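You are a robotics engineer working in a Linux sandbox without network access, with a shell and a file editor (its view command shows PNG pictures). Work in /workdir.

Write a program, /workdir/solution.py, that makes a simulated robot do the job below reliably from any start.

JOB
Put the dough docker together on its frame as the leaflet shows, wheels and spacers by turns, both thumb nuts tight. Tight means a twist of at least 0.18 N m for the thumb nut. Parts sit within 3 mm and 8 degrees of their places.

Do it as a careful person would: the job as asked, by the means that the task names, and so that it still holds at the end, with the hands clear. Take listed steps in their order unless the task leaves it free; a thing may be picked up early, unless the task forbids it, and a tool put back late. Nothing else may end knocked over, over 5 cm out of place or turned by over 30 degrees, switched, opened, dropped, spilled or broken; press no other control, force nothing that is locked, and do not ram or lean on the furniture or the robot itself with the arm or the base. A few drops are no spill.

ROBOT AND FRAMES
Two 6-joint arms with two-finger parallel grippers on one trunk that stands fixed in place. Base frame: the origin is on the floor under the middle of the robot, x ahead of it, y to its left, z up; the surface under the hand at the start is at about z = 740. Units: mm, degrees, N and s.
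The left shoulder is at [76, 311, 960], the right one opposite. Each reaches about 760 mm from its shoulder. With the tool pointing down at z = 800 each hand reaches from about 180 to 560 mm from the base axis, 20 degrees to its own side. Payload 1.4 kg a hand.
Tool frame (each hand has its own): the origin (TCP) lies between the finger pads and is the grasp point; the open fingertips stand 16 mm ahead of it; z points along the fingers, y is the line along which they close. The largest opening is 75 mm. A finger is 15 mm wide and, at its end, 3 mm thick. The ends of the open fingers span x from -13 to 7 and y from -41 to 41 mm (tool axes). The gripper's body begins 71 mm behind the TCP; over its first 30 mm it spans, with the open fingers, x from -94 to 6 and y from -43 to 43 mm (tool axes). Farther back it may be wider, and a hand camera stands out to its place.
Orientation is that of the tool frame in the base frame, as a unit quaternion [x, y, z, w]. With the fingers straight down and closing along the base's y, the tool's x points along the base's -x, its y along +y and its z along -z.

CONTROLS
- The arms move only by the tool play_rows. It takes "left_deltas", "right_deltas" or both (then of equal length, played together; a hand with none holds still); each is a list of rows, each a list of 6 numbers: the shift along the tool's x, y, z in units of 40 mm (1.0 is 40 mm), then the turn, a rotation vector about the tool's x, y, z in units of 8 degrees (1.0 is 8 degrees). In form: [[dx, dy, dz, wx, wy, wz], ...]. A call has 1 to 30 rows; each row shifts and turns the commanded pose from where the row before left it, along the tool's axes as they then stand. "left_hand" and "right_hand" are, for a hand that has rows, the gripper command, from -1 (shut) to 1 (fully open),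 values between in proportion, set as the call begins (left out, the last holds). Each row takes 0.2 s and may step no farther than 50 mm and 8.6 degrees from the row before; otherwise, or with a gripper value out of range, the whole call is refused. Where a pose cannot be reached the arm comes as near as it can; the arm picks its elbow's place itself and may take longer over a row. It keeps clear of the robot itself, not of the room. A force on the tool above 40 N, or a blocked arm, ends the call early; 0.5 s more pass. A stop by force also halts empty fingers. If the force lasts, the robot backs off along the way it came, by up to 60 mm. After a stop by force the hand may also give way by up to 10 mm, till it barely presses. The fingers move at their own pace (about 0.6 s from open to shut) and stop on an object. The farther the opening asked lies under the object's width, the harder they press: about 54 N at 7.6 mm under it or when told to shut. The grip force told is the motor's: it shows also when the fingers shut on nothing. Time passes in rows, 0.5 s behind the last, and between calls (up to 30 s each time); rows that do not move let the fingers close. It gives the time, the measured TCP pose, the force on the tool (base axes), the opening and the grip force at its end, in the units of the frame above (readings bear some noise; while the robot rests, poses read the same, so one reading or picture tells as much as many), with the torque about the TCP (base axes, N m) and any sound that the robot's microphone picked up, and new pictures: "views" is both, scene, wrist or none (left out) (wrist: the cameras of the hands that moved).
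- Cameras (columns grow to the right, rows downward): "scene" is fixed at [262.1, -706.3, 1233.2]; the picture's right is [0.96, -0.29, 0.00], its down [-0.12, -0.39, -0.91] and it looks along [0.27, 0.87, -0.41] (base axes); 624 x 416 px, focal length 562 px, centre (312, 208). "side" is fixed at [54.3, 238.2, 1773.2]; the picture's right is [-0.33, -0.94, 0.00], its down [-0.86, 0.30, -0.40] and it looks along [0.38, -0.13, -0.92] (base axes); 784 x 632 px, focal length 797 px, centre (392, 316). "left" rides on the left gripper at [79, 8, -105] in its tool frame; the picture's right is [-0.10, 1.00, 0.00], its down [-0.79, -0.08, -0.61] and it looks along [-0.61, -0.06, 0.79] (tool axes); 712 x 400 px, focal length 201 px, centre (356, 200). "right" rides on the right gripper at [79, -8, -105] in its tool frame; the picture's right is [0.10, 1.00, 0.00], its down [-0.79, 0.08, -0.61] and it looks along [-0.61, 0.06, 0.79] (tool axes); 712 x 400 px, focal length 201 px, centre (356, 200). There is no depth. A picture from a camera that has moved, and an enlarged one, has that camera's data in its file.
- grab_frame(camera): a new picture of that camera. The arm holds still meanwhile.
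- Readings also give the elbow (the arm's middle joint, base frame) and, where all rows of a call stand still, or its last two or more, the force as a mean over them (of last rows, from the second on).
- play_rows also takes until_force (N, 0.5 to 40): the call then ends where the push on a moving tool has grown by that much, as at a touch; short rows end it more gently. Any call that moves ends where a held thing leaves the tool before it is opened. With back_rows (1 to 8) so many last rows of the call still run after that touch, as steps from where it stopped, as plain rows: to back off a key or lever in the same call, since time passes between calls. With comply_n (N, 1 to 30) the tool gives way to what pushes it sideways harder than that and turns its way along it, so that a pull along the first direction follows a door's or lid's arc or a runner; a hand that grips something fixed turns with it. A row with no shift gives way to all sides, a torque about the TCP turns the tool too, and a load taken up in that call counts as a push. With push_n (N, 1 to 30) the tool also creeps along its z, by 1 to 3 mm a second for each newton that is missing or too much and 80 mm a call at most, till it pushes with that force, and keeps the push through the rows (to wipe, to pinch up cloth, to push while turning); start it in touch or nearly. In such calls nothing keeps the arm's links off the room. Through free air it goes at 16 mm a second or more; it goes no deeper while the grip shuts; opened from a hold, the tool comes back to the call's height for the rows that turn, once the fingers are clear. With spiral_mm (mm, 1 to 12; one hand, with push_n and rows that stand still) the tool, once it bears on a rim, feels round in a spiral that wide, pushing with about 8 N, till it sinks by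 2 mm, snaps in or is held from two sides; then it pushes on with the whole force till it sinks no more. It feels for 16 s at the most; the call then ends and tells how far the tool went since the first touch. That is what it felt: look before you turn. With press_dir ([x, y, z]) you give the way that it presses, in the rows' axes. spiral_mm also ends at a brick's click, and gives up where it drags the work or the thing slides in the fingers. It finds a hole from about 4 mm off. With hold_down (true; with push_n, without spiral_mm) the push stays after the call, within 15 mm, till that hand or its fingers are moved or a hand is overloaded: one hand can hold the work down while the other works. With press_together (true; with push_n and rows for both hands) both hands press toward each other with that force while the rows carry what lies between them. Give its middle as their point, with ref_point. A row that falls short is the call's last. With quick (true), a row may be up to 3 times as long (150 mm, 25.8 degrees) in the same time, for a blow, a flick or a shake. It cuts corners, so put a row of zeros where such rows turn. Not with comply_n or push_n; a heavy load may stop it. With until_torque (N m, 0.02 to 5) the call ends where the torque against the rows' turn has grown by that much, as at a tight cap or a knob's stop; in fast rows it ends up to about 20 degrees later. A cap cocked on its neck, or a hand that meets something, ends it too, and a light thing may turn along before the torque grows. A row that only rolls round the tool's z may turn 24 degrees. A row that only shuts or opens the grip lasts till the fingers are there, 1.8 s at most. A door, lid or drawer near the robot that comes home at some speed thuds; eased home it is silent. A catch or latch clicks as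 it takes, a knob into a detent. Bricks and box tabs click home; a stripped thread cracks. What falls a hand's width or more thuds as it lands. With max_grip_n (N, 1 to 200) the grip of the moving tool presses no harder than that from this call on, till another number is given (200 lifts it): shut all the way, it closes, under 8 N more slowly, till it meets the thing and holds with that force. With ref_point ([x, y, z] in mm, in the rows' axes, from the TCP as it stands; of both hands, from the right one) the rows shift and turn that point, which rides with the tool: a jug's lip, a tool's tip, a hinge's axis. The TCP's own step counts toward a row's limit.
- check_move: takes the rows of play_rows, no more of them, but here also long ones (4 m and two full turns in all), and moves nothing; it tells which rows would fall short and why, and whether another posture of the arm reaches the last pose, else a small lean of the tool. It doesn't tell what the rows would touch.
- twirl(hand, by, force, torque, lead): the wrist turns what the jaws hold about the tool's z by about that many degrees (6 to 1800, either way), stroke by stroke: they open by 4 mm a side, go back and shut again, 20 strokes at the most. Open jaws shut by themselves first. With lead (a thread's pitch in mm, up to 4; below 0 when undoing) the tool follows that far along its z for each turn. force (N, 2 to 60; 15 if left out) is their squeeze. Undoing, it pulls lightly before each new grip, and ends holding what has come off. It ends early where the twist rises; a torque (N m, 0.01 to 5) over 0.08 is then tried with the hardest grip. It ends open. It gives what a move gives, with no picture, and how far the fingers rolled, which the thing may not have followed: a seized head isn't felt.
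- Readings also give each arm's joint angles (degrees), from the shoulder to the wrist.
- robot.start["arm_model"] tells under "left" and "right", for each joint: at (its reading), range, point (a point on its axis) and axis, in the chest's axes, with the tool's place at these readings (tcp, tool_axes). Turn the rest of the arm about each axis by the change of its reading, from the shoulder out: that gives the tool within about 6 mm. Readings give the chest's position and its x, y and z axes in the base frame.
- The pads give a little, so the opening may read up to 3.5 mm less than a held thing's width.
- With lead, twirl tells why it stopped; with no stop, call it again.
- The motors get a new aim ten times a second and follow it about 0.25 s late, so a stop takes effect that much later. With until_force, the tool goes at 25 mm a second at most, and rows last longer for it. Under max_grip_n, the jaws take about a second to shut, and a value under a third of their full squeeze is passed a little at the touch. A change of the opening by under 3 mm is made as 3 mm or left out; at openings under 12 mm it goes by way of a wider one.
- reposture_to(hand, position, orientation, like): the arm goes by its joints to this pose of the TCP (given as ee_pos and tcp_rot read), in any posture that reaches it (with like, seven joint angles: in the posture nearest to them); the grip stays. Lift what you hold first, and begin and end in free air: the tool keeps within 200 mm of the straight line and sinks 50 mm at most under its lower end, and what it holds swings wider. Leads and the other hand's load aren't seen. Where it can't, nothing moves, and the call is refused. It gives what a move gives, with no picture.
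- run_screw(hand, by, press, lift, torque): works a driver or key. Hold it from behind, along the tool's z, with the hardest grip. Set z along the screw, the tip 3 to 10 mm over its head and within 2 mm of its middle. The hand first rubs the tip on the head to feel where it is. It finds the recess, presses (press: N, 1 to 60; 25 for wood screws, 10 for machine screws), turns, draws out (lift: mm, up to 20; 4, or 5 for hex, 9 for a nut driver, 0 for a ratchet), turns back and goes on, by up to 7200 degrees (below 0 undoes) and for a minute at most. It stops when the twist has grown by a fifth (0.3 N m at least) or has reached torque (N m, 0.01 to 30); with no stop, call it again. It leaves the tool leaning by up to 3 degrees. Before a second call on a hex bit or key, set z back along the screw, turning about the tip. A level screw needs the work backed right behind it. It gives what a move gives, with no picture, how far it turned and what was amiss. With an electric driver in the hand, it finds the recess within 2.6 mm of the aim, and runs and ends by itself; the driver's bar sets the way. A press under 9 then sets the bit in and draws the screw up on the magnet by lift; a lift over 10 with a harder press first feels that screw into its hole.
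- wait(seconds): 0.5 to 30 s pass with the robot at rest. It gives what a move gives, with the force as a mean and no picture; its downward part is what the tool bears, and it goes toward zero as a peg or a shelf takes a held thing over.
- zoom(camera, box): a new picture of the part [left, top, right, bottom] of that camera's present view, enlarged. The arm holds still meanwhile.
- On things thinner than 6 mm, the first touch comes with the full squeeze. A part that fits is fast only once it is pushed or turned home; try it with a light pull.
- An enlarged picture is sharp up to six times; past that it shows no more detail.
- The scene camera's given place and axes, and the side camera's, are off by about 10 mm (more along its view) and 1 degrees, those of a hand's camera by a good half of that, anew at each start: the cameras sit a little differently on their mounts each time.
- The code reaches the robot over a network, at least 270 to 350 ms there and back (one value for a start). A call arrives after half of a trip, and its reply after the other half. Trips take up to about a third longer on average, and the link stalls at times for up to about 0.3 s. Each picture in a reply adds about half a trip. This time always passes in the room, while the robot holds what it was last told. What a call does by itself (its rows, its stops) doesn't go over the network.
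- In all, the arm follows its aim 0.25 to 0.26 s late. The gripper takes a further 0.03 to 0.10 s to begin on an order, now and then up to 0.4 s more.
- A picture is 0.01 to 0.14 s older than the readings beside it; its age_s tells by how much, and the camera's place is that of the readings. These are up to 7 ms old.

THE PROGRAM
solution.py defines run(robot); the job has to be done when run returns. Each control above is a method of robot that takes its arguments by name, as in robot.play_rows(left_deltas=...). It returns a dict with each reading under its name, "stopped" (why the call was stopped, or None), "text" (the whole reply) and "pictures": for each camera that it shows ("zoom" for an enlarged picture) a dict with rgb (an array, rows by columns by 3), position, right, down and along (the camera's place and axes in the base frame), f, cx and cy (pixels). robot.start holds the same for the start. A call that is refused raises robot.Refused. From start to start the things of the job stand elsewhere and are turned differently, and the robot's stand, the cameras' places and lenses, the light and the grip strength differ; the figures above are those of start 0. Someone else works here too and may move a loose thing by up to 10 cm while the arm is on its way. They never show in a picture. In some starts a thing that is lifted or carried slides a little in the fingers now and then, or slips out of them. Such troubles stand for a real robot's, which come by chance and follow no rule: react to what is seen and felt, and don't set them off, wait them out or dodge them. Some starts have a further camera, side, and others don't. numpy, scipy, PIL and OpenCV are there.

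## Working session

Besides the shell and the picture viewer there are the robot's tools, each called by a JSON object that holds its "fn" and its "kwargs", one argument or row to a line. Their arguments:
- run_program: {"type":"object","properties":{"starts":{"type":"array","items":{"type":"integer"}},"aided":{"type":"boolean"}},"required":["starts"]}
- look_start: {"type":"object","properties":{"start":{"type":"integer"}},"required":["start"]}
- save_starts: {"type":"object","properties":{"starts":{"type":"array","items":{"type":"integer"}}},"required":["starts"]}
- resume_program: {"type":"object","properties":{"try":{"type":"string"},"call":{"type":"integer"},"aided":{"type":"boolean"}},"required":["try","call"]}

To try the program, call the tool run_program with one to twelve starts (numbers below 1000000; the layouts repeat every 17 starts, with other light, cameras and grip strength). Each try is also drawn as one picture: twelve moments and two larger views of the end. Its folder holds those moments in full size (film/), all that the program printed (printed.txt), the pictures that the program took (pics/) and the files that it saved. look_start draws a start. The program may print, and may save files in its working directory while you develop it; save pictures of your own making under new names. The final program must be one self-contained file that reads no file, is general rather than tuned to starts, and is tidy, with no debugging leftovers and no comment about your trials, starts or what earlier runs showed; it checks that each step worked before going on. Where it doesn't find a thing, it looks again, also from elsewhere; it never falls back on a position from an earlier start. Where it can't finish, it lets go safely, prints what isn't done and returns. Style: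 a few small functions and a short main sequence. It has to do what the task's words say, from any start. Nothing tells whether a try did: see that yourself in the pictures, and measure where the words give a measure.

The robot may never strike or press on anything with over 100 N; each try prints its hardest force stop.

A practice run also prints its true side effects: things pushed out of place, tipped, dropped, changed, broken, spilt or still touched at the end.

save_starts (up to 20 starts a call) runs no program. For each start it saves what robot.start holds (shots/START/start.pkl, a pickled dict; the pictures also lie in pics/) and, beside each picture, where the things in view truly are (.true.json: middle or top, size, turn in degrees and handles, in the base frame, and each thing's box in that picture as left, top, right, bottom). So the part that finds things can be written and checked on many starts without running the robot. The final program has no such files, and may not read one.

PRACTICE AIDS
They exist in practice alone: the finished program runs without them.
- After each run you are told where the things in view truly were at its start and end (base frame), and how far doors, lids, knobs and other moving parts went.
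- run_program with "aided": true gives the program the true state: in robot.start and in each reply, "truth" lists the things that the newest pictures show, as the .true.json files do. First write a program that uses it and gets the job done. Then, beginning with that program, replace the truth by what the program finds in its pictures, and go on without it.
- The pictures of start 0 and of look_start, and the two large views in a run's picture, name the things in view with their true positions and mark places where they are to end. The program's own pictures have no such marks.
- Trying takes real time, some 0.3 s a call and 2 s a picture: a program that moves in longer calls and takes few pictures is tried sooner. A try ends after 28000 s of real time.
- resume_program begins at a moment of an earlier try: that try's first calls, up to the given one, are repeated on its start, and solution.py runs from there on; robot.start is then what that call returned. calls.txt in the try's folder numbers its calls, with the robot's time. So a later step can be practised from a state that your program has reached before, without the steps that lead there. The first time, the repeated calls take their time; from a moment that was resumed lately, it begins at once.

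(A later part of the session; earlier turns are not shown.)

```bash
cd /workdir && cmp solution.py sol_042.py && echo same && wc -l solution.py src/*.py && cat src/i_work.py
```

```text
same
  1813 solution.py
   170 src/a_geo.py
   201 src/b_fit.py
   112 src/c_models.py
   239 src/d_arm.py
    88 src/dev.py
    89 src/e_calib.py
   129 src/f_kinds.py
   229 src/g_see.py
   112 src/h_plan.py
   441 src/i_work.py
    97 src/j_nut.py
    32 src/z_run.py
  3752 total
# ---------------------------------------------------------------- taking a part and setting it down

class Load:
    """A part between an arm's fingers; making one shuts them on it."""

    def __init__(self, bench, arm, thing, T):
        self.bench, self.arm, self.thing, self.kind, self.origin = bench, arm, thing, thing.kind, arm.goal
        self.shut(T)

    def shut(self, T):
        self.held, self.bench.load, self.thing.loose = inv(self.arm.pose) @ T, self, True
        self.arm.grip(0, 6, max_grip_n=self.kind.squeeze)

    @property
    def pose(self):
        return self.arm.pose @ self.held

    @property
    def gripped(self):
        return -6 < self.arm.opening - self.kind.width < 2.5

    def tool(self, T):
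        return T @ inv(self.held)

    def check(self, doubt=4):
        """Sees how the part lies in the fingers."""
        if not self.gripped:
            raise Trouble(f'the {self.kind.name} is not in the fingers')
        seen = measure(self.arm, self.kind, self.pose, doubt, self.bench.screens(self.thing))
        self.held = inv(self.arm.pose) @ seen

    def carry(self, T):
        self.arm.travel(self.tool(T), apply(self.held, self.kind.hull))
        self.check(8)

    def release(self, wider=0):
        self.thing.pose, self.bench.load = self.pose, None
        self.arm.grip(self.kind.opening + wider)


def approach(bench, way):
    """Brings the hand over a part; returns where it sees the part, or None if the plan no longer suits."""
    arm, thing, planned = way.arm, way.thing, way.thing.pose @ way.spin
    bench.use(arm)
    bench.hold = planned @ way.hold
    arm.travel(arm.raised(bench.hold, 45), opening=thing.kind.opening)
    seen = bench.revise(arm, thing)
    turns = norm(twist(inv(planned) @ seen @ thing.kind.spins)[:, 3:], axis=1)
    spin = thing.kind.spins[np.argmin(turns)]
    cost = hand_costs(bench, arm, thing, (thing.pose @ spin @ way.hold)[None])[0]
    DBG('  approach', (seen - planned)[:3, 3], np.degrees(turns.min()), 'cost', cost)
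    return seen @ spin if turns.min() < 12 * DEG and cost < way.cost + 1.5 else None


def take(bench, way, seen):
    arm, thing, kind = way.arm, way.thing, way.thing.kind
    arm.move(shifted(seen @ way.hold, 22 * Z), mm=15)
    arm.move(shifted(seen @ way.hold, 12 * Z), mm=5)
    with suppress(Trouble):     # from this low a neighbour may hide the part
        seen = measure(arm, kind, seen, 5, bench.screens(thing))
    arm.move(seen @ way.hold, mm=3)
    arm.settle(1.5, 2)
    DBG('  at hold', arm.miss)
    load = Load(bench, arm, thing, seen)
    DBG('  width', arm.opening)
    if not load.gripped:
        raise Trouble(f'the fingers missed the {kind.name}')
    arm.move(arm.raised(arm.goal, 35), mm=12)
    load.check(6)
    return load


def set_down(bench, load, rest):
    arm, rests = load.arm, rest @ load.kind.spins
    costs = hand_costs(bench, arm, load.thing, load.tool(shifted(rests, 4 * Z)))
    if costs.min() == np.inf:
        raise Trouble(f'the {load.kind.name} lies badly in the fingers')
    rest = rests[np.argmin(costs)]
    load.carry(shifted(rest, 25 * Z))
    arm.move(load.tool(shifted(rest, -Z)), mm=5, free=False)
    load.release()
    load.thing.moved = True
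    arm.move(arm.raised(arm.goal, 45), mm=12)


def set_aside(bench, thing):
    """Brings a part out into the open, if a hand can get at it."""
    for _ in range(3):
        way = plan(bench, thing, dict(STEPS)[thing.kind], aside=True)
        DBG('plan aside', describe(bench, way), 't', way.arm.robot.t)
        if way.cost < np.inf and (seen := approach(bench, way)) is not None:
            return set_down(bench, take(bench, way, seen), way.rest)


def make_room(bench):
    """While the frame is still bare, sets the handle aside if it lies on a spacer or needs a new hold anyway."""
    way = choose(bench, HANDLE, dict(STEPS)[HANDLE])
    if way.rest is not None or bench.crowds(way.thing, SPACER, 15):
        set_aside(bench, way.thing)


def uncover(bench, kind):
    """Shifts the handle if it may be in the way of parts of this kind, and takes a closer look at them."""
    for thing in bench.loose(HANDLE) * (kind is not HANDLE):
        if bench.crowds(thing, kind, 70):
            set_aside(bench, thing)
    for thing in bench.loose(kind):
        bench.examine(thing)


def raking(thing, arm, where, tilt, side):
    """The way of a hand, turned on its side, that draws a part towards the robot with its lower fingertip.

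    The finger hooks in where this share of the part lies to its right.
    """
    out = unit((thing.place - arm.base) * [1, 1, 0])
    across = thing.hull @ np.cross(Z, out)
    edge = max(thing.hull[abs(across - np.quantile(across, where)) < 6], key=lambda point: point @ (out + 2 * Z))
    hook = pointing(edge + 8 * out - 6 * Z, bearing(out), tilt * DEG) @ pose(rot(side * 90 * DEG * Z))
    return shifted(hook @ pose(p=(1.5, side * (thing.kind.opening / 2 + 3), -13.5)), np.outer([0, -25, -50], out))


def rake(bench, kind):
    """Draws a part of this kind nearer, if a finger can get behind one."""
    places = (0.5,) if kind in ROUND else (0.15, 0.5, 0.85)
    ways = list(product(bench.loose(kind), bench.arms, places, (50, 55, 60, 64), (-1, 1)))
    costs = [hand_costs(bench, way[1], way[0], raking(*way)).sum() for way in ways]
    DBG('rake', costs)
    if min(costs, default=np.inf) < np.inf:
        thing, arm, *_ = way = ways[np.argmin(costs)]
        bench.use(arm)
        arm.travel(arm.raised(raking(*way)[0], 35), opening=kind.opening)
        thing.pose = bench.revise(arm, thing)
        start, _, end = raking(*way)
        arm.move(shifted(start, 14 * Z), mm=6)
        arm.move(start, end, mm=4, free=False)
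        DBG('  raked', arm.miss, arm.reply[arm.side + '_ft_force'])
        arm.move(shifted(end, 35 * Z), mm=10)
        thing.pose = shifted(thing.pose, 0.8 * (end - start)[:3, 3])
        bench.revise(arm, thing)


def choose(bench, kind, seat):
    """The plan for the handiest part of a kind; while there is none, it tries one remedy after another."""
    for remedy in (uncover, rake, rake, None):
        if not bench.loose(kind):
            bench.survey([kind])
        plans = [plan(bench, thing, seat) for thing in bench.loose(kind)]
        if any(way.cost < np.inf for way in plans):
            return min(plans, key=lambda way: way.cost)
        if remedy:
            remedy(bench, kind)
    bench.forget(*bench.loose(kind))
    raise Trouble(f'no {kind.name} was found where a hand can take it')


def fetch(bench, kind, seat):
    """Gets a part into a hand in such a way that it can be put on the frame."""
    for _ in range(8):
        way = choose(bench, kind, seat)
        DBG('plan', describe(bench, way), 't', way.arm.robot.t)
        if (seen := approach(bench, way)) is not None:
            load = take(bench, way, seen)
            if way.rest is None:
                return load
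            set_down(bench, load, way.rest)
    raise Trouble(f'no good hold was had on a {kind.name}')


# ---------------------------------------------------------------- putting a part on the frame

SHOULDERS = (13, 19)        # depths at which a stud widens; the second is the post's alone
AIMS = (0, 0, 1.2, -1.2, 0, 2.4, -2.4, 0.6, -0.6, 1.8, -1.8, 3.4, -3.4)     # beyond the stud, try by try


class Station:
    """An arm at a part's seat. Depths are those of the part's mouth below the stud's tip."""

    def __init__(self, bench, arm, thing, seat):
        self.bench, self.arm, self.thing, self.kind, self.seat = bench, arm, thing, thing.kind, seat
        self.frame = bench.nest         # where this arm sees it
        self.tip = np.r_[seat[:2, 3], STUD_TOP]
        self.full = STUD_TOP - seat[2, 3] - thing.kind.mouth

    def pose(self, depth):
        return self.frame @ shifted(self.seat, (self.full - depth) * Z)

    def landmarks(self, eye):
        """The outline of the frame and of the round parts last put on it, as far as the eye sees them."""
        bench = self.bench
        parts = {thing: inv(bench.nest) @ thing.pose for thing in bench.things
                 if thing.kind in PARTS and not thing.loose}
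        marks = sorted((thing for thing in parts if thing.kind in ROUND and thing is not self.thing),
                       key=lambda thing: thing.place[2])[-2:]
        if bench.load:
            parts[self.thing] = inv(self.frame) @ bench.load.pose

        def screens(but=None):
            return [solid.placed(T) for thing, T in parts.items() if thing is not but for solid in thing.kind.solids]

        rows = [clear_of(screens(), frame_outline(eye), eye, (-150, 0))]
        for mark in marks:
            outline = moved(toneless(mark.kind.outline(at(inv(parts[mark]), eye))), parts[mark])
            rows.append(clear_of(screens(mark) + NEST.solids[2:], outline[::2], eye, (-150, 0)))
        return np.vstack(rows)

    def sight(self, whole=False):
        """Finds the frame, or only its upper part, as the camera now sees it; tells whether it did."""
        height, half = (50, (45, 75, 65)) if whole else (90, (10, 35, 25))
        doubts, turn = ((15, 11, 7, 4), 0.015) if whole else ((3,), 0.003)
        picture = self.arm.look(corners(shifted(self.frame, height * Z), half))
        T = inv(picture.pose) @ self.frame
        outline = self.landmarks(inv(T)[:3, 3])
        outline = outline[picture.shows(picture.project(apply(T, outline[:, :3])))]
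        seen, share = max((match(picture, lambda eye: outline, self.frame, doubt, turn, strict=True)
                           for doubt in doubts), key=lambda result: result[1])
        SHOW(picture, seen, lambda eye: outline, 'tips')
        if share > 0.55:
            self.frame = seen
        DBG('  sight', share, at(inv(self.bench.nest) @ seen, self.tip) - self.tip, np.degrees(twist(inv(self.bench.nest) @ seen)[3:]), *(('error', self.error) if self.bench.load else ()), 'miss', self.arm.miss, TRUE_ERROR(self))
        return share > 0.55

    def arrive(self):
        if not self.sight(whole=True):
            raise Trouble('the frame is not to be seen in its nest')
        self.sight()

    def find(self, depth, doubt=4, within=3):
        """How deep the part sits, once it has been let go at about this depth."""
        self.sight()
        turn = rot(bearing(self.thing.pose[:3, 0]) * Z) if self.kind in ROUND else (self.bench.nest @ self.seat)[:3, :3]
        guess = self.frame @ inv(self.bench.nest) @ pose(turn)
        guess[:3, 3] = self.pose(depth)[:3, 3]
        seen = measure(self.arm, self.kind, guess, doubt, self.bench.screens(self.thing), self.kind.play)
        seen = inv(self.frame) @ seen
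        aside, found = (seen - self.seat)[:3, 3] * [1, 1, 0], self.full - (seen - self.seat)[2, 3]
        DBG('  found', aside, found, 'for', depth, np.degrees(np.arccos(abs(seen[2, 2]))))
        if norm(aside) > 6 or abs(found - depth) > within or abs(seen[2, 2]) < np.cos(7 * DEG):
            raise Trouble(f'the {self.kind.name} does not sit on its stud')
        self.thing.pose, self.frame = self.bench.nest @ shifted(seen, -aside), self.frame @ pose(p=aside)
        return found

    def sits(self, depth, within=3):
        with suppress(Trouble):
            return self.find(depth, 6, within) > 0
        return False

    def confirm(self, depth):
        """Looks for the part at this depth from where the hand is, then from either side."""
        if self.sits(depth):
            return True
        for view in SIDE_VIEWS:
            self.arm.travel(facing(self.arm, self.bench.nest, view), opening=75)
            if self.sight(whole=True) and self.sits(depth, 5):
                return True
        return False


class Descent(Station):
    """The way of a held part down its stud."""

    def __init__(self, bench, load, seat):
        super().__init__(bench, load.arm, load.thing, seat)
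        self.load, self.bias, arm = load, np.zeros(3), load.arm
        seats = seat_options(bench, load.kind, seat, 6)[0]
        gaps = np.arange(1, max(2, self.full - 30), 8)
        tools = load.tool(shifted(seats, gaps[:, None, None] * Z))
        costs = hand_costs(bench, arm, load.thing, tools) + gaps[:, None] / 12
        costs += np.where(arm.room(load.tool(shifted(seats, (self.full + 12) * Z))) > DEG, 0, np.inf)
        if load.kind in ROUND:
            costs += np.square(wrap(bearing(-tools[..., :3, 0]) - arm.azimuth(seats[0, :3, 3])) / (50 * DEG))
        if costs.min() == np.inf:
            raise Trouble(f'the {load.kind.name} lies badly in the fingers')
        g, s = np.unravel_index(np.argmin(costs), costs.shape)
        self.seat, self.last = inv(bench.nest) @ seats[s], self.full - gaps[g]
        self.goal = THREAD if load.kind is NUT else self.full
        DBG('  descent cost', costs.min(), 'gap', gaps[g], 'heading', np.degrees(bearing(-tools[g, s, :3, 0])))

    @property
    def error(self):
        """From the stud's tip to the part's mouth, in the frame's axes."""
        return at(inv(self.frame) @ shifted(self.load.pose, -self.bias), self.kind.mouth * self.seat[2, :3]) - self.tip

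    @property
    def depth(self):
        return -self.error[2]

    def go(self, depth, aside=np.zeros(3), **options):
        self.arm.move(self.load.tool(shifted(self.pose(depth), self.bias + aside)), **options)

    def push(self, depth, aside=np.zeros(3)):
        """Goes on down from where the part truly is."""
        self.arm.move(shifted(self.arm.goal, aside - min(depth - self.depth, 12) * Z), mm=1.5, free=False)

    def look(self):
        self.load.check()
        return self.sight()

    def glance(self):
        """On the stud a part may be too much hidden to be measured."""
        with suppress(Trouble):
            self.look()

    def peck(self):
        """Tries the part on the stud's tip; tells whether it went on."""
        self.push(5.5, -self.error * [0.5, 0.5, 0])
        if abs(self.depth) > 1 and self.depth < 3.5:
            self.push(5)
        DBG('  peck', self.error)
        if self.depth > 1.5 and (self.depth < 4.5 or self.kind is NUT):
            self.glance()
        sure = 2 if self.kind is NUT else 5
        if 2 < self.depth < sure:
            self.push(10)
            DBG('  again', self.error)
        return self.depth > sure

    def enter(self):
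        """Lines the part up over the stud until it goes on; as the camera judges distance worst, the aim varies."""
        self.load.carry(self.pose(-16))
        self.arrive()
        away, misses = unit((self.load.pose - self.arm.camera)[:3, 3] * [1, 1, 0]), 0
        for _ in range(30):
            if self.arm.slack(self.load.tool(self.pose(-4))) < -2:
                raise Trouble(f'the {self.arm.side} arm cannot bring the {self.kind.name} over its stud')
            self.go(-12, mm=5, free=False)
            self.go(-4, mm=3)
            if self.look() and norm(self.error[:2]) < 1.2:
                if self.peck():
                    return
                misses += 1
                self.bias = away * AIMS[misses % len(AIMS)]
        raise Trouble(f'the {self.kind.name} would not go on its stud')

    def ease(self, shoulder, tries):
        """Feels its way over a shoulder of the stud; tells whether it got past."""
        for k in range(tries):
            aside = 0.3 * np.sqrt(k % 12) * rot(2.4 * k * Z) @ X
            if k:
                self.go(shoulder - 6, aside, mm=4, free=False)
                if k % 6 == 1:
                    self.glance()
            if self.depth < shoulder - 4:
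                self.go(shoulder - 2, aside, mm=2, free=False)
            DBG('  before', self.error)
            self.push(shoulder + 4.5)
            DBG('  lower', shoulder, k, self.error, self.arm.reply[self.arm.side + '_ft_force'])
            if self.depth > shoulder + 1.5:
                return True
        return False

    def lower(self):
        """Lets the part down as far as the hand can go; a handle that binds is left to slide between open fingers."""
        for shoulder in SHOULDERS[:1 + (self.kind is HANDLE)]:
            if self.depth < shoulder + 1.5 and not self.ease(shoulder, 4 if self.kind in ROUND else 20):
                return
        for depth in np.linspace(self.depth, self.last, int(2 + abs(self.last - self.depth) / 15))[1:]:
            self.go(depth, mm=4, free=False)
            DBG('  down', depth, self.error, self.arm.reply[self.arm.side + '_ft_force'])
            if self.depth < depth - 6:
                self.go(self.depth, mm=4, free=False)
                if self.kind is not HANDLE or not self.load.gripped:
                    return
                self.arm.grip(self.kind.opening)
                self.go(depth, mm=4, free=False)

    def release(self):
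        self.load.release(16 * (self.kind is HANDLE))
        self.thing.pose, self.thing.loose = self.bench.nest @ inv(self.frame) @ self.thing.pose, False

    def let_go(self):
        """Lowers and releases the part, anew if it stays caught on the way; tells whether it is seen at its goal."""
        for _ in range(4):
            if self.kind is not NUT:
                with suppress(Trouble):
                    self.lower()
            held = self.depth
            if self.kind is HANDLE and self.load.gripped and held < SHOULDERS[-1]:
                break
            self.release()
            if self.sits(self.goal):
                return True
            if self.kind is NUT or not self.sits(held, 6):
                return False
            DBG('  CAUGHT', held)
            self.load.shut(self.frame @ inv(self.bench.nest) @ self.thing.pose)
        raise Trouble(f'the {self.kind.name} stays caught on its stud')

    def leave(self):
        """One finger is under the handle's grip, so there the hand draws back instead of rising."""
        self.arm.move(shifted(self.arm.goal, -48 * self.arm.goal[:3, 2] if self.kind is HANDLE else 30 * Z), mm=10)


def put_on(bench, kind, seat):
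    """Puts a part of this kind in its seat, or a nut on its thread, and returns it."""
    descent = Descent(bench, fetch(bench, kind, seat), seat)
    try:
        descent.enter()
        seated = descent.let_go()
    except Trouble:
        if descent.load.gripped:
            raise
        descent.release()
        seated = False      # it has slipped out, though perhaps onto its stud
    descent.leave()
    if not seated and not descent.confirm(descent.goal):
        bench.forget(descent.thing)
        raise Trouble(f'the {kind.name} is not to be seen in its place')
    DBG('SEATED', kind.name, 't', descent.arm.robot.t)
    return descent.thing


def recover(bench):
    """Puts back what the hand holds, forgets where a lost part was, and lifts the hand."""
    arm, load = bench.busy, bench.load
    if load and load.gripped:
        with suppress(Trouble):
            arm.travel(shifted(load.origin, 2 * Z), apply(load.held, load.kind.hull))
    if load:
        if not load.gripped:
            bench.forget(load.thing)
        load.release()
    elif arm.opening < NUT.opening:
        arm.grip(NUT.opening)
    arm.move(arm.raised(arm.goal, min(45, CROSSING + 30 - arm.goal[2, 3])), mm=12)


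def persist(bench, step, *arguments):
    """Tries a step until it works, within reason."""
    bench.failed = []
    for tries_left in reversed(range(12)):
        try:
            return step(bench, *arguments)
        except Trouble as trouble:
            DBG('TROUBLE', trouble)
            bench.failed.append(bench.hold)
            with suppress(Trouble):
                recover(bench)
            if not tries_left:
                raise
            print(f'Trying again, because {trouble}.')
```

```bash
cd /workdir && cat src/d_arm.py
```

```text
# ---------------------------------------------------------------- an arm

JOINTS = [0, 1, 3, 4, 5, 6]
ELBOW_LEAST = 29 * DEG      # the arm is all but straight there
WRIST_RADIUS = 46.0
CROSSING = 892.0            # the height above which the hands cross the bench
FRICTION = np.array([0.14, 0.36, 0.16, 0.14, 0.15, 0.16]) * DEG      # how far each joint trails its aim


# Sections of a finger from its tip to its root: place along z, far edge, thickness.
FINGER = [(13.5, -8, 3.2), (-14, -31, 7.6), (-25, -41, 12), (-35, -54, 16.4), (-65, -94, 30)]


def hand_blocks(opening):
    """The fingers and the gripper's body in the tool's axes, as blocks of eight corners."""
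    blocks = [corners(pose(p=[-44, 0, -86]), [50, 43, 17]), corners(pose(p=[-44, 0, -170]), [28, 28, 67])]
    for s in (-1, 1):
        cuts = [[(x, s * (opening / 2 + y), z) for x in (far, 5.3) for y in (0, thick)] for z, far, thick in FINGER]
        blocks += [a + b for a, b in zip(cuts, cuts[1:])]
    return np.array(blocks)


@cache
def hand_points(opening):
    """Points all over the hand and its camera, with the margin that each is to keep from things."""
    blocks = hand_blocks(opening)
    camera = [corners(pose(p=[79, 0, -105]), [13, 21, 13]), corners(pose(p=[25, 0, -112]), [40, 8, 6])]
    points = np.vstack([skin(blocks[0], 12), skin(blocks[1], 22)] + [skin(b, 9) for b in [*blocks[2:], *camera]])
    points = points[np.unique(np.round(points / (5, 3, 5)), axis=0, return_index=True)[1]]
    return points, np.interp(points[:, 2], [-70, -20, 5], [2.5, 0.5, -1.5])


def in_plane(v, out):
    """Vectors in an arm's upright plane, as complex numbers: height + outwards * i."""
    return v[..., 2] + 1j * (v * out).sum(-1)


class Arm:
    """One arm with its camera. Poses are true ones: the readings corrected by the calibration."""

    def __init__(self, robot, side):
        self.robot, self.side = robot, side
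        start, model = robot.start, robot.start['arm_model'][side]
        chest = pose(np.array(start['chest axes']).T, start['chest position'])
        self.zero = np.array(model['at'])[JOINTS] * DEG
        self.limits = np.array(model['range'])[JOINTS].T * DEG
        self.points = apply(chest, np.array(model['point'])[JOINTS])
        self.axes = unit(np.array(model['axis'])[JOINTS] @ chest[:3, :3].T)
        self.home = chest @ pose(Rotation.from_matrix(np.array(model['tool_axes']).T).as_matrix(), model['tcp'])
        self.base, self.out = self.points[0] * [1, 1, 0], np.cross(self.axes[1], Z)
        wrist = self.points[4] + (self.points[5] - self.points[4]) @ self.axes[4] * self.axes[4]
        bends = in_plane(np.vstack([self.points[1:4], wrist]) - self.base, self.out)
        self.wrist, self.shoulder, self.links = at(inv(self.home), wrist), bends[0], np.diff(bends)
        self.offsets, self.lead, self.sag = np.zeros((3, 6))
        self.take(start)
        self.target, self.aim = self.angles(self.read_pose), self.read_pose
        self.lens = Picture(start['pictures'][side])
        self.mount = self.nominal_mount = inv(self.read_pose) @ self.lens.read_pose

    def take(self, reply):
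        self.read_pose = pose(Rotation.from_quat(reply[self.side + '_tcp_rot']).as_matrix(),
                              reply[self.side + '_ee_pos'])
        self.opening, self.reply = reply[self.side + '_grip_width'], reply

    # kinematics

    def forward(self, q):
        """The tool's pose at these joint angles."""
        T, turns = np.eye(4), rot((q - self.zero)[..., None] * self.axes)
        for k, point in enumerate(self.points):
            T = T @ pose(turns[..., k, :, :], point - turns[..., k, :, :] @ point)
        return T @ self.home

    def stretch(self, goal):
        """For tool poses: the way outwards, the last link's direction, and the span of upper arm and forearm."""
        wrist = at(goal, self.wrist) - self.base
        out = unit(wrist * [1, 1, 0])
        way = np.exp(1j * np.angle(in_plane(goal[..., :3, 2], out)))
        return out, way, in_plane(wrist, out) - abs(self.links[2]) * way - self.shoulder

    @property
    def longest(self):
        return abs(self.links[0] + self.links[1] * np.exp(1j * (ELBOW_LEAST + self.offsets[2] - self.zero[2])))

    def slack(self, goal):
        """How much farther than these true poses the arm could reach."""
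        return self.longest - abs(self.stretch(goal)[2])

    def angles(self, goal, longest=np.inf):
        """The joint angles for tool poses, or for the nearest ones with a span no longer than this."""
        out, way, span = self.stretch(goal)
        upper, fore, _ = abs(self.links)
        span = span * np.minimum(1, longest / abs(span))
        cos = (upper ** 2 + abs(span) ** 2 - fore ** 2) / (2 * upper * abs(span))
        elbow = upper * span / abs(span) * np.exp(-1j * np.arccos(np.clip(cos, -1, 1)))
        pitches = np.angle(np.stack([elbow, span - elbow, way], -1) / self.links)
        swivel = (bearing(out) - bearing(self.out))[..., None] * self.axes[0, 2]
        arm = rot(swivel * self.axes[0]) @ rot(pitches[..., 2:] * self.axes[1])
        rest = np.swapaxes(arm, -1, -2) @ goal[..., :3, :3] @ self.home[:3, :3].T
        yaw = angle_about(self.axes[4], self.axes[5], rest @ self.axes[5])
        roll = angle_about(self.axes[5], self.axes[4] @ rest, self.axes[4])
        turns = np.concatenate([swivel, np.diff(pitches, prepend=0), np.stack([yaw, roll], -1)], -1)
        middle = self.limits.mean(0)
        return middle + wrap(self.zero + turns - middle)

    def room(self, goal):
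        """How far the joints stay from their limits, and the wrist from the table; below zero is out of reach."""
        q = self.angles(goal) - self.offsets
        joints = np.minimum(q - self.limits[0], self.limits[1] - q).min(-1)
        height = (self.shoulder + self.stretch(goal)[2]).real - TABLE - WRIST_RADIUS
        return np.minimum(joints, np.minimum(5 + self.slack(goal), height) / 2 * DEG)

    def azimuth(self, point):
        return bearing(point - self.base)

    @property
    def pose(self):
        return self.forward(self.angles(self.read_pose) + self.offsets)

    @property
    def goal(self):
        return self.forward(self.target + self.offsets)

    @property
    def miss(self):
        return (self.pose - self.goal)[:3, 3]

    # motion

    def command(self, rows, opening=None, **options):
        if opening is not None:
            options[self.side + '_hand'] = float(np.clip(opening / 37.5 - 1, -1, 1))
        try:
            self.take(self.robot.play_rows(**{self.side + '_deltas': np.round(rows, 6).tolist()}, **options))
            stopped = self.reply['stopped'] or 'out of reach' in self.reply['text'] and 'out of reach'
        except self.robot.Refused as refusal:
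            stopped = refusal
        if stopped:
            self.target, self.aim = self.angles(self.read_pose), self.read_pose
            if 'until_torque' not in options:
                raise Trouble(f'the {self.side} arm was stopped: {stopped}')
        return not stopped

    def play(self, path, free=True, **options):
        """Goes through these true poses, a row each, aiming off for friction and sag; tells whether all ran.

        After a free move, what it fell short by is taken into the sag.
        """
        aims, angles = [self.aim], self.angles(np.asarray(path), self.longest) - self.offsets
        for q in np.clip(angles, self.limits[0] + 2 * DEG, self.limits[1] - 2 * DEG):
            self.lead = np.clip(self.lead + 3 * (q - self.target), -FRICTION, FRICTION)
            self.target, T = q, self.forward(q + self.lead)
            aims += list(between(aims[-1], pose(rot(self.sag[3:]) @ T[:3, :3], T[:3, 3] + self.sag[:3]), 48, 8.4))
        aims, self.aim = np.array(aims), aims[-1]
        rows = twist(inv(aims[:-1]) @ aims[1:]) / np.repeat([40, 8 * DEG], 3)
        JOINTLOG(self, self.angles(aims), free)
        if not all(self.command(rows[first:first + 30], **options) for first in range(0, len(rows), 30)):
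            return False
        JOINTLOG(self)
        if free:
            short = np.r_[-self.miss, rotvec(self.goal[:3, :3] @ self.pose[:3, :3].T)]
            most = np.repeat([6, DEG], 3)
            self.sag += np.clip(0.2 * norm(self.miss), 0.3, 0.8) * np.clip(short, -most, most)
            self.sag = np.clip(self.sag, -2 * most, 2 * most)
        return True

    def move(self, *goals, mm=30, deg=6, **options):
        """Goes straight through the goals, in rows of about that size."""
        path = [self.goal]
        for goal in goals:
            path += list(between(path[-1], goal, mm, deg))
        return self.play(path[1:], **options)

    def settle(self, within=1.0, tries=4):
        """Makes up for what is left of the way."""
        for _ in range(tries):
            if norm(self.miss) > within:
                self.move(self.goal)

    def arc(self, start, goal):
        """Poses along the straight line of the joint angles."""
        a, b = self.angles(np.array([start, goal]), self.longest)
        return self.forward(np.linspace(a, b, int(2 + abs(b - a).max() / (15 * DEG))))

    def swing(self, goal, **options):
        return self.move(*self.arc(self.goal, goal)[1:], mm=38, deg=7, **options)

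    def raised(self, T, by):
        """This much higher, and as much nearer to the robot as the arm's reach demands."""
        T = shifted(T, max(by, 0) * Z)
        for _ in range(50):
            if self.slack(T) > 0:
                break
            T = shifted(T, 4 * unit((self.base - T[:3, 3]) * [1, 1, 0]))
        return T

    def travel(self, goal, load=np.zeros((1, 3)), opening=None):
        """Goes up, across above the frame's studs and down to the goal; load is points that ride along."""
        points = np.vstack([hand_points(75)[0], load])

        def clear(T):
            return self.raised(T, CROSSING - apply(T, points)[:, 2].min())

        start = self.goal
        if norm((goal - start)[:2, 3]) < 12 and norm(twist(inv(start) @ goal)[3:]) < 6 * DEG:
            marks = []
        else:
            marks = [self.raised(start, min(40, (clear(start) - start)[2, 3]))]
            marks += [clear(T) for T in self.arc(clear(start), clear(goal))]
        self.move(*marks, goal, mm=36, deg=7, opening=opening)

    def grip(self, opening, rows=3, **options):
        self.command(np.zeros((rows, 6)), opening, **options)

    # seeing

    @property
    def camera(self):
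        return self.pose @ self.mount

    def look(self, points=None, with_hand=False):
        """A picture, enlarged on these points, with the camera's true pose; it waits for the arm to rest."""
        box = np.r_[0, 0, self.lens.size]
        if points is not None:
            pixels = np.clip(self.lens.project(apply(inv(self.camera), points)), 0, self.lens.size)
            size = self.lens.size * np.clip((np.ptp(pixels, axis=0) / self.lens.size).max(), 1 / 6, 1)
            corner = np.clip((pixels.min(0) + pixels.max(0) - size) / 2, 0, self.lens.size - size)
            box = np.r_[corner, corner + size]
        for _ in range(4):
            picture = Picture(self.robot.zoom(camera=self.side, box=box.tolist())['pictures']['zoom'])
            before, self.read_pose = self.read_pose, picture.read_pose @ inv(self.nominal_mount)
            if norm(before[:3, 3] - self.read_pose[:3, 3]) < 1:
                break
        picture.joints, picture.pose = self.angles(self.read_pose), self.camera
        for piece in [] if with_hand else hand_blocks(self.opening):
            picture.hide(apply(inv(self.mount), piece))
        return picture
```

```bash
cd /workdir && cat src/f_kinds.py src/h_plan.py src/z_run.py exp60.py; ls; ls -d */ | head -50
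```

```text
# ---------------------------------------------------------------- the kinds of things

PAD = np.array([-1.5, 0, 7])        # the middle of the fingers' pads, in the tool's axes
TILTS = (-28, -15, 0, 15, 25, 32, 38, 43, 47, 51)
ODD_TILTS = (60, 75, 90, 135, -50, -70, -90, -135)      # for parts that do not lie flat
ALL_ROUND = range(0, 360, 45)


@dataclass(eq=False)
class Kind:
    name: str
    count: int
    outline: object
    colour: tuple               # how much lighter, browner and greener than the table it is
    patch: float                # the radius of a patch of this colour
    solids: list
    guesses: np.ndarray         # ways in which it may be found lying at the origin
    turn: tuple                 # how far it may be turned from these, about its own axes
    spins: np.ndarray = None    # turns about its own axes that leave it the same
    grips: dict = None          # poses of the tool in its own axes, under what it costs extra to use them
    rests: np.ndarray = None    # ways in which it may be set down at the origin
    play: np.ndarray = None     # ways in which it may have turned in its seat
    width: float = 0            # between the fingers
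    mouth: float = 0            # the height of its hole's lower end
    squeeze: float = 25

    def __post_init__(self):
        self.hull = np.vstack([solid.points() for solid in self.solids])
        self.radius, self.opening = norm(self.hull, axis=1).max(), self.width + 9
        if self.grips:
            self.holds = np.vstack(list(self.grips.values()))
            self.fees = np.concatenate([[fee] * len(holds) for fee, holds in self.grips.items()])


@dataclass(eq=False)
class Thing:
    kind: Kind
    pose: np.ndarray
    loose: bool = True
    moved: bool = False

    @property
    def place(self):
        return self.pose[:3, 3]

    @property
    def solids(self):
        return [solid.placed(self.pose) for solid in self.kind.solids]

    @property
    def hull(self):
        return apply(self.pose, self.kind.hull)


def pinches(place, headings, tilts=TILTS):
    """Poses of the tool with a pad on either side of a place, the pads' lowest corners at its height."""
    heading, tilt = (a.ravel() * DEG for a in np.meshgrid(headings, tilts))
    pads = place + np.outer(6.5 * (abs(np.sin(tilt)) + abs(np.cos(tilt))), Z)
    return pointing(pads, heading, tilt) @ pose(p=-PAD)


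def lying(height, yaws=(0,), roll=0):
    """Poses at this height over the origin, rolled about x and then turned about z (degrees)."""
    return pose(rot(np.outer(yaws, DEG * Z)) @ rot(roll * DEG * X), height * Z)


def across_grip(place, rolls, tilts):
    """Pinches of a lying handle's grip in the handle's own axes, rolled about the grip by these angles."""
    return np.vstack([inv(lying(0, roll=90 + roll)) @ pinches(place, (0, 180), tilts) for roll in rolls])


NEST = Kind(
    'frame', 1, nest_outline, (0.2, 0.45, 0), 60, guesses=lying(NEST_HEIGHT, (0, -12, 12)), turn=(0.1, 0.1, 0.2),
    solids=[block(-9.5 * Z, (40, 71, 9.5)), block(-17 * Z, (12, 95, 2)),
            block((0, ROD_Y, 54), (4, 54)), block((0, POST_Y, 54), (4, 4, 54))])
BOARD = Kind(
    'board', 1, board_outline, (0.1, 0.5, 0), 100, guesses=lying(10, (0, -12, 12, -24, 24)), turn=(0.002, 0.002, 0.2),
    solids=[block(-5 * Z, (95, 100, 5)), block((58, -16, 16), (13, 6, 17)), block((55, 70, 9), (4, 4, 9)),
            block((-50, 26, 4), (21, 4, 5)), block((-50, 74, 4), (21, 4, 5))])
LEAFLET = Kind(
    'leaflet', 1, leaflet_outline, (0.5, 0, 0), 100, guesses=lying(0, (0, -6, 6)), turn=(0.003, 0.01, 0.1),
    solids=[block(149 * Z, (1, 210, 148)).placed(LEANING), block((90, 0, 15), (72, 210, 15))])
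WHEEL = Kind(
    'wheel', 4, wheel_outline, (0.65, 0, 0), 20, [Solid((17, 6)), Solid((27.5, 2.5))],
    guesses=lying(6, (0, 12, 24)), turn=(0.05, 0.05, 0.3), spins=spins(10),
    grips={0: pinches(0.5 * Z, (0, -8, 8))},
    rests=lying(6, (0, 18)), play=spins(30)[:3], width=34, mouth=-6)
SPACER = Kind(
    'spacer', 3, spacer_outline, (-0.55, -0.1, 0.45), 10, [Solid((9.5, 6))],
    guesses=np.vstack([lying(6), lying(9.5, range(0, 180, 30), 90)]), turn=(0.08, 0.08, 0.1),
    spins=np.vstack([spins(24), spins(24) @ spins(2, X)[1]]),
    grips={0: pinches(-4.5 * Z, [0], TILTS + ODD_TILTS[:3])},
    rests=np.vstack([lying(6), lying(9.5, ALL_ROUND, 25)]), play=spins(1), width=19, mouth=-6)
NUT = Kind(
    'thumb nut', 2, nut_outline, (-1.1, 0, 0), 14, [Solid((14, 5.5)), block(-7.5 * Z, (8, 2))],
    guesses=np.vstack([lying(9.5, (0, 15, 30)), lying(14, ALL_ROUND, 50), lying(14, ALL_ROUND, 90),
                       lying(5.5, (0, 22), 180)]), turn=(0.2, 0.2, 0.3), spins=spins(8),
    grips={0: np.vstack([pinches(-6.5 * Z, (0, 15, 30)), pinches(-7.5 * Z, (0, 22), ODD_TILTS)])},
    rests=np.vstack([lying(9.5), lying(12, ALL_ROUND[::2], 24), lying(14, ALL_ROUND[::2], 90)]),
    play=spins(24)[:3], width=28, mouth=-9.5)
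PLATE = Kind(
    'side plate', 1, plate_outline, (0.35, 0, 0), 20, [Solid((13, 39, 2.5))],
    guesses=lying(21.5, (0, -15, 15, -30, 30, -50, 50, -70, 70, 90)), turn=(0.03, 0.03, 0.2), spins=spins(2),
    grips={0: pinches(-7 * Z, [90], TILTS[3:]), 0.7: pinches((0, -11, -6), [90], TILTS[3:]),
           1: pinches(-2 * Z, [90], TILTS[3:]), 3: np.vstack([pinches((0, end, -2), [90]) for end in (-26, 26)])},
    rests=lying(2.5, range(0, 180, 30)), play=spins(120, X)[[0, 1, -1]], width=26, mouth=-2.5, squeeze=40)
FLAT = inv(lying(0, roll=90))       # the table's axes in those of a handle that lies on it
HANDLE = Kind(
    'handle', 1, handle_outline, (-0.55, -0.1, 0.5), 26,
    [Solid((9.1, 9.1, 44.5)), Solid((11.3, 55), pose(rot(90 * DEG * Y), 64 * X))],
    guesses=lying(14, range(0, 360, 20), 90) @ pose(p=-35 * X), turn=(0.1, 0.2, 0.1), spins=spins(2, X),
    grips={0: np.vstack([across_grip((62, 0, -8.5), [0], (0, 8, 16, -8, -16, -28, 25, 33, 40, 47)),
                         across_grip((62, 0, -7.5), (-8, 8), (0, 8, 16, -8, -16)),
                         FLAT @ pinches((0, -27, -7), (-90, 90))]),
           2: FLAT @ pinches((0, -29, -7), (-105, -75, 75, 105), TILTS[5:]),
           3: np.vstack([across_grip((85, 0, -4.5), (-29, 29), (18, 30, -18)),
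                         across_grip((98, 0, -4.5), (-27, -23, -14, 14, 23, 27), (-22, 32, 39))])},
    rests=lying(11.3, range(0, 360, 30), 90) @ pose(p=-45 * X), play=spins(1), width=22.6, mouth=-44.5, squeeze=45)
RACK = pose(p=(-49, 50, 12))        # where the board's two ribs bear the side plate
FOOTING = block(-40 * Z, (95, 100, 40))     # the board and all that is under it
PARTS = [HANDLE, WHEEL, SPACER, NUT, PLATE]
ROUND = [WHEEL, SPACER, NUT]

# The leaflet's steps: each part and its seat in the nest's axes.
STEPS = [((WHEEL, SPACER)[k % 2], pose(p=(0, ROD_Y, 9 + 12 * k))) for k in range(7)] + [
    (HANDLE, pose(rot(-90 * DEG * Z), (0, POST_Y, 44.5))), (PLATE, pose(p=91 * Z)),
    (NUT, pose(p=(0, POST_Y, 102.5))), (NUT, pose(p=(0, ROD_Y, 102.5)))]


# ---------------------------------------------------------------- choosing an arm and a hold

DETOUR = 2.5        # what it costs to set a part down on the way and take it anew


@dataclass
class Plan:
    cost: float
    thing: Thing
    arm: Arm
    spin: np.ndarray
    hold: np.ndarray
    rest: np.ndarray        # where the part is set down on the way, or None


def hand_costs(bench, arm, thing, tools, rise=20):
    """How awkward each of these poses of the tool is, and this far above it; infinite where it can't be had."""
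    room = np.minimum(arm.room(tools), arm.room(shifted(tools, rise * Z)) + 1.5 * DEG)
    fits = (room > 2 * DEG) & (at(tools, arm.wrist)[..., 1] * np.sign(arm.base[1]) > -140)
    points, margins = hand_points(thing.kind.opening)
    costs = np.full(room.shape, np.inf)
    for index in np.array_split(np.argwhere(fits), 1 + fits.sum() // 40):
        index = tuple(index.T)
        clouds = apply(tools[index], points)
        near = [solid for solid in bench.solids(thing) if (solid.distance(tools[index][:, :3, 3]) < 260).any()]
        gap = np.minimum(clearance(near, clouds, margins), (clouds[..., 2] - TABLE - margins).min(-1))
        costs[index] = np.where(gap > 0, 8 * DEG / room[index] + 4 / (gap + 0.5), np.inf)
    return costs


def strain(arm, tools):
    """A cost for poses that leave the arm little reach to spare for lining a part up."""
    return np.square(np.maximum(0, 22 - arm.slack(tools))) / 30


def hold_costs(bench, thing, poses):
    """For each arm, pose of the thing on the table, spin and hold."""
    tools = (poses[:, None] @ thing.kind.spins)[:, :, None] @ thing.kind.holds
    return np.array([hand_costs(bench, arm, thing, tools) for arm in bench.arms]) + thing.kind.fees


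def seat_options(bench, kind, seat, step=12):
    """The part's seat in all the turns that will do, and how far the studs' tips lie above its mouth there."""
    turns = spins(360 // step) if kind in ROUND else kind.spins
    return bench.nest @ seat @ turns, STUD_TOP - seat[2, 3] - kind.mouth


def seat_costs(bench, thing, seat):
    """For each arm and hold. The camera has to see the part's mouth over the stud; a hold at its end won't do."""
    kind = thing.kind
    seats, depth = seat_options(bench, kind, seat, 24)
    gap = max(3, depth - 50) if kind in ROUND else 3
    tools = shifted(seats, gap * Z)[:, None] @ kind.holds
    costs = np.array([2 * hand_costs(bench, arm, thing, tools, depth - gap + 10) + strain(arm, tools)
                      for arm in bench.arms]).min(1)
    if kind is HANDLE:
        return np.where((kind.holds[:, 0, 0] < -0.9) & (abs(kind.holds[:, 2, 1]) > 0.9), costs, np.inf)
    tilt = np.arcsin(-kind.holds[:, 2, 0]) / DEG
    return np.where(abs(at(kind.holds, PAD)[:, 1]) < 15, costs + np.square((tilt - 36) / 15), np.inf)


def open_spots(bench, thing, count=4):
    """Places on the table, well apart, with the most room round them."""
    grid = np.array([(x, y, TABLE) for x in range(300, 471, 20) for y in bench.nest[1, 3] + np.arange(-200, 421, 20)])
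    room, spots = np.minimum(clearance(bench.solids(thing), grid[:, None] + 6 * Z), 110), []
    room -= abs(grid[:, 0] - 380) / 10 + abs(grid[:, 1]) / 20
    for _ in range(count):
        spots.append(grid[np.argmax(room)])
        room[norm(grid - spots[-1], axis=1) < 100] = -np.inf
    return np.array(spots)


def detours(bench, thing, seating):
    """For each arm and hold: what it costs to get on by way of the table, and where to set the part down."""
    kind = thing.kind
    rests = (pose(p=open_spots(bench, thing))[:, None] @ kind.rests).reshape(-1, 4, 4)
    room = clearance(bench.solids(thing), apply(rests, kind.hull))
    rests, room = rests[room > 8], room[room > 8]
    lies = np.array([pose(p=[*T[:2, 3], TABLE - kind.mouth]) if 0.7 < T[2, 2] < 0.99 else T for T in rests])
    put = hold_costs(bench, thing, shifted(rests, 2 * Z)).min(2)
    take, onward = hold_costs(bench, thing, lies).min(2), seating
    for _ in range(2):
        ways = put + ((take + onward[:, None]).min((0, 2)) + DETOUR + 12 / room + (lies != rests).any((1, 2)))[:, None]
        onward = np.minimum(seating, ways.min(1))
    return ways.min(1), rests[ways.argmin(1)]


def taking_costs(bench, thing):
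    """For each arm, spin and hold. Holds cost more where the part is hidden, or where the like has just failed."""
    costs = hold_costs(bench, thing, thing.pose[None])[:, 0]
    tools = thing.pose @ thing.kind.spins[:, None] @ thing.kind.holds
    for tool in bench.failed:
        costs += 3 * (norm(twist(inv(tool) @ tools) / np.repeat([25, 20 * DEG], 3), axis=-1) < 1)
    rays = np.linspace(at(tools, PAD) - 4 * Z, at(tools, bench.arms[0].mount[:3, 3]) + 12 * Z, 20, axis=-2)
    covered = clearance(bench.solids(thing), thing.hull + 9 * Z) < -2
    return costs + 3 * (clearance(bench.screens(thing), rays) < 0) + (np.inf if covered else 0)


def plan(bench, thing, seat, aside=False):
    """The best way to take a part, to its seat or, with aside or if that is better, to a rest on the table."""
    kind, taking = thing.kind, taking_costs(bench, thing)
    seating = seat_costs(bench, thing, seat)
    onward, rests = seating + (np.inf if aside else 0), None
    if np.isfinite(taking.min()) and (taking + onward[:, None]).min() > taking.min() + seating.min() + DETOUR + 2:
        by_table, rests = detours(bench, thing, seating)
        direct, onward = onward <= by_table, np.minimum(onward, by_table)
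    costs = taking + onward[:, None]
    a, s, h = np.unravel_index(np.argmin(costs), costs.shape)
    rest = None if rests is None or direct[a, h] else rests[a, h]
    return Plan(costs[a, s, h], thing, bench.arms[a], kind.spins[s], kind.holds[h], rest)


# ---------------------------------------------------------------- the job

def assemble(bench, steps):
    """Works through the steps, taking each off the list once it is done."""
    persist(bench, Bench.survey, [LEAFLET, BOARD] + PARTS)
    CHECKPOINT(bench, 'survey')
    with suppress(Trouble):
        persist(bench, make_room)
    persist(bench, Bench.survey, [HANDLE])
    while steps:
        kind, seat = steps[0]
        thing = persist(bench, put_on, kind, seat)
        if kind is NUT:
            CHECKPOINT(bench, f'latched{len(STEPS) - len(steps)}')
            persist(bench, tighten, thing, seat)
        CHECKPOINT(bench, f'step{len(STEPS) - len(steps)}')
        del steps[0]


def run(robot):
    robot = Spy(robot)
    arms, steps = [Arm(robot, side) for side in ('left', 'right')], list(STEPS)
    try:
        for arm in arms:
            park(arm)
        assemble(Bench(arms, calibrate(arms, find_nest(arms))), steps)
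    except (Trouble, robot.Refused) as trouble:
        print(f'Stopped, because {trouble}. Not done:', ', '.join(kind.name for kind, _ in steps))
    for arm in arms:
        with suppress(Trouble, robot.Refused):
            park(arm)
    DBG('END', robot.t, time.process_time())

def run(robot):
    bench = RESTORE('/workdir/cp_84.pkl', robot)
    arms = bench.arms
    r = arms[0].robot.wait(seconds=0.5)
    for arm in arms:
        arm.take(r); arm.target, arm.aim = arm.angles(arm.read_pose), arm.read_pose
    steps = list(STEPS[8:])
    try:
        for arm in arms[::-1]:
            park(arm)
        bench.things += [Thing(k, bench.nest @ s, loose=False) for k, s in STEPS[:8]]
        persist(bench, Bench.survey, [LEAFLET, BOARD] + PARTS)
        CHECKPOINT(bench, 'survey')
        thing = persist(bench, put_on, *steps[0])
        CHECKPOINT(bench, 'plate')
    except (Trouble, robot.Refused) as trouble:
        print(f'Stopped, because {trouble}.')
    for arm in arms:
        park(arm)
__pycache__
a.png
b.png
bias.py
build.sh
cfg.py
cp.py
cp_84.pkl
d1.py
d2.py
dev_sol.py
dimfit.py
dimfit2.py
dimfit3.py
dump.py
e1.py
ed.py
ev.sh
exp1.py
exp10.py
exp11.py
exp12.py
exp13.py
exp14.py
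exp15.py
exp16.py
exp17.py
exp18.py
exp2.py
exp3.py
exp4.py
exp5.py
exp6.py
exp60.py
exp61.py
exp7.py
exp8.py
exp9.py
explib.py
idset.pkl
idset.py
jl.py
jl2.py
jl3.py
kfit.py
kin.py
l.txt
lint.py
log.txt
m_scene0.png
m_scene1.png
m_side0.png
m_side1.png
meas.py
mont.py
n0.png
n11.png
n2.png
n7.png
nestfit.py
o1.txt
o2.txt
o3.txt
old
p1.txt
p2.txt
pics
plot.py
prof.py
runs
shots
sol_034.py
sol_041.py
sol_042.py
solution.py
src
src_027
src_029
src_030
src_033
src_034
src_042
src_pre028
start0
stat.sh
strip.py
t10.py
t11.py
t12.py
t13.py
t14.py
t15.py
t16.py
t17.py
t18.py
t19.py
t2.py
t20.py
t21.py
t22.py
t23.py
t24.py
t3.py
t30.py
t31.py
t32.py
t33.py
t34.py
t35.py
t36.py
t37.py
t38.py
t39.py
t4.py
t40.py
t41.py
t42.py
t43.py
t44.py
t45.py
t46.py
t47.py
t48.py
t49.py
t5.py
t50.py
t51.py
t52.py
t53.py
t54.py
t55.py
t56.py
t6.py
t60.py
t61.py
t62.py
t63.py
t64.py
t65.py
t66.py
t7.py
t8.py
t9.py
t_ik.py
tw.py
v1.py
vis.py
vmap.py
zm.py
__pycache__/
old/
pics/
runs/
shots/
src/
src_027/
src_029/
src_030/
src_033/
src_034/
src_042/
src_pre028/
start0/
```

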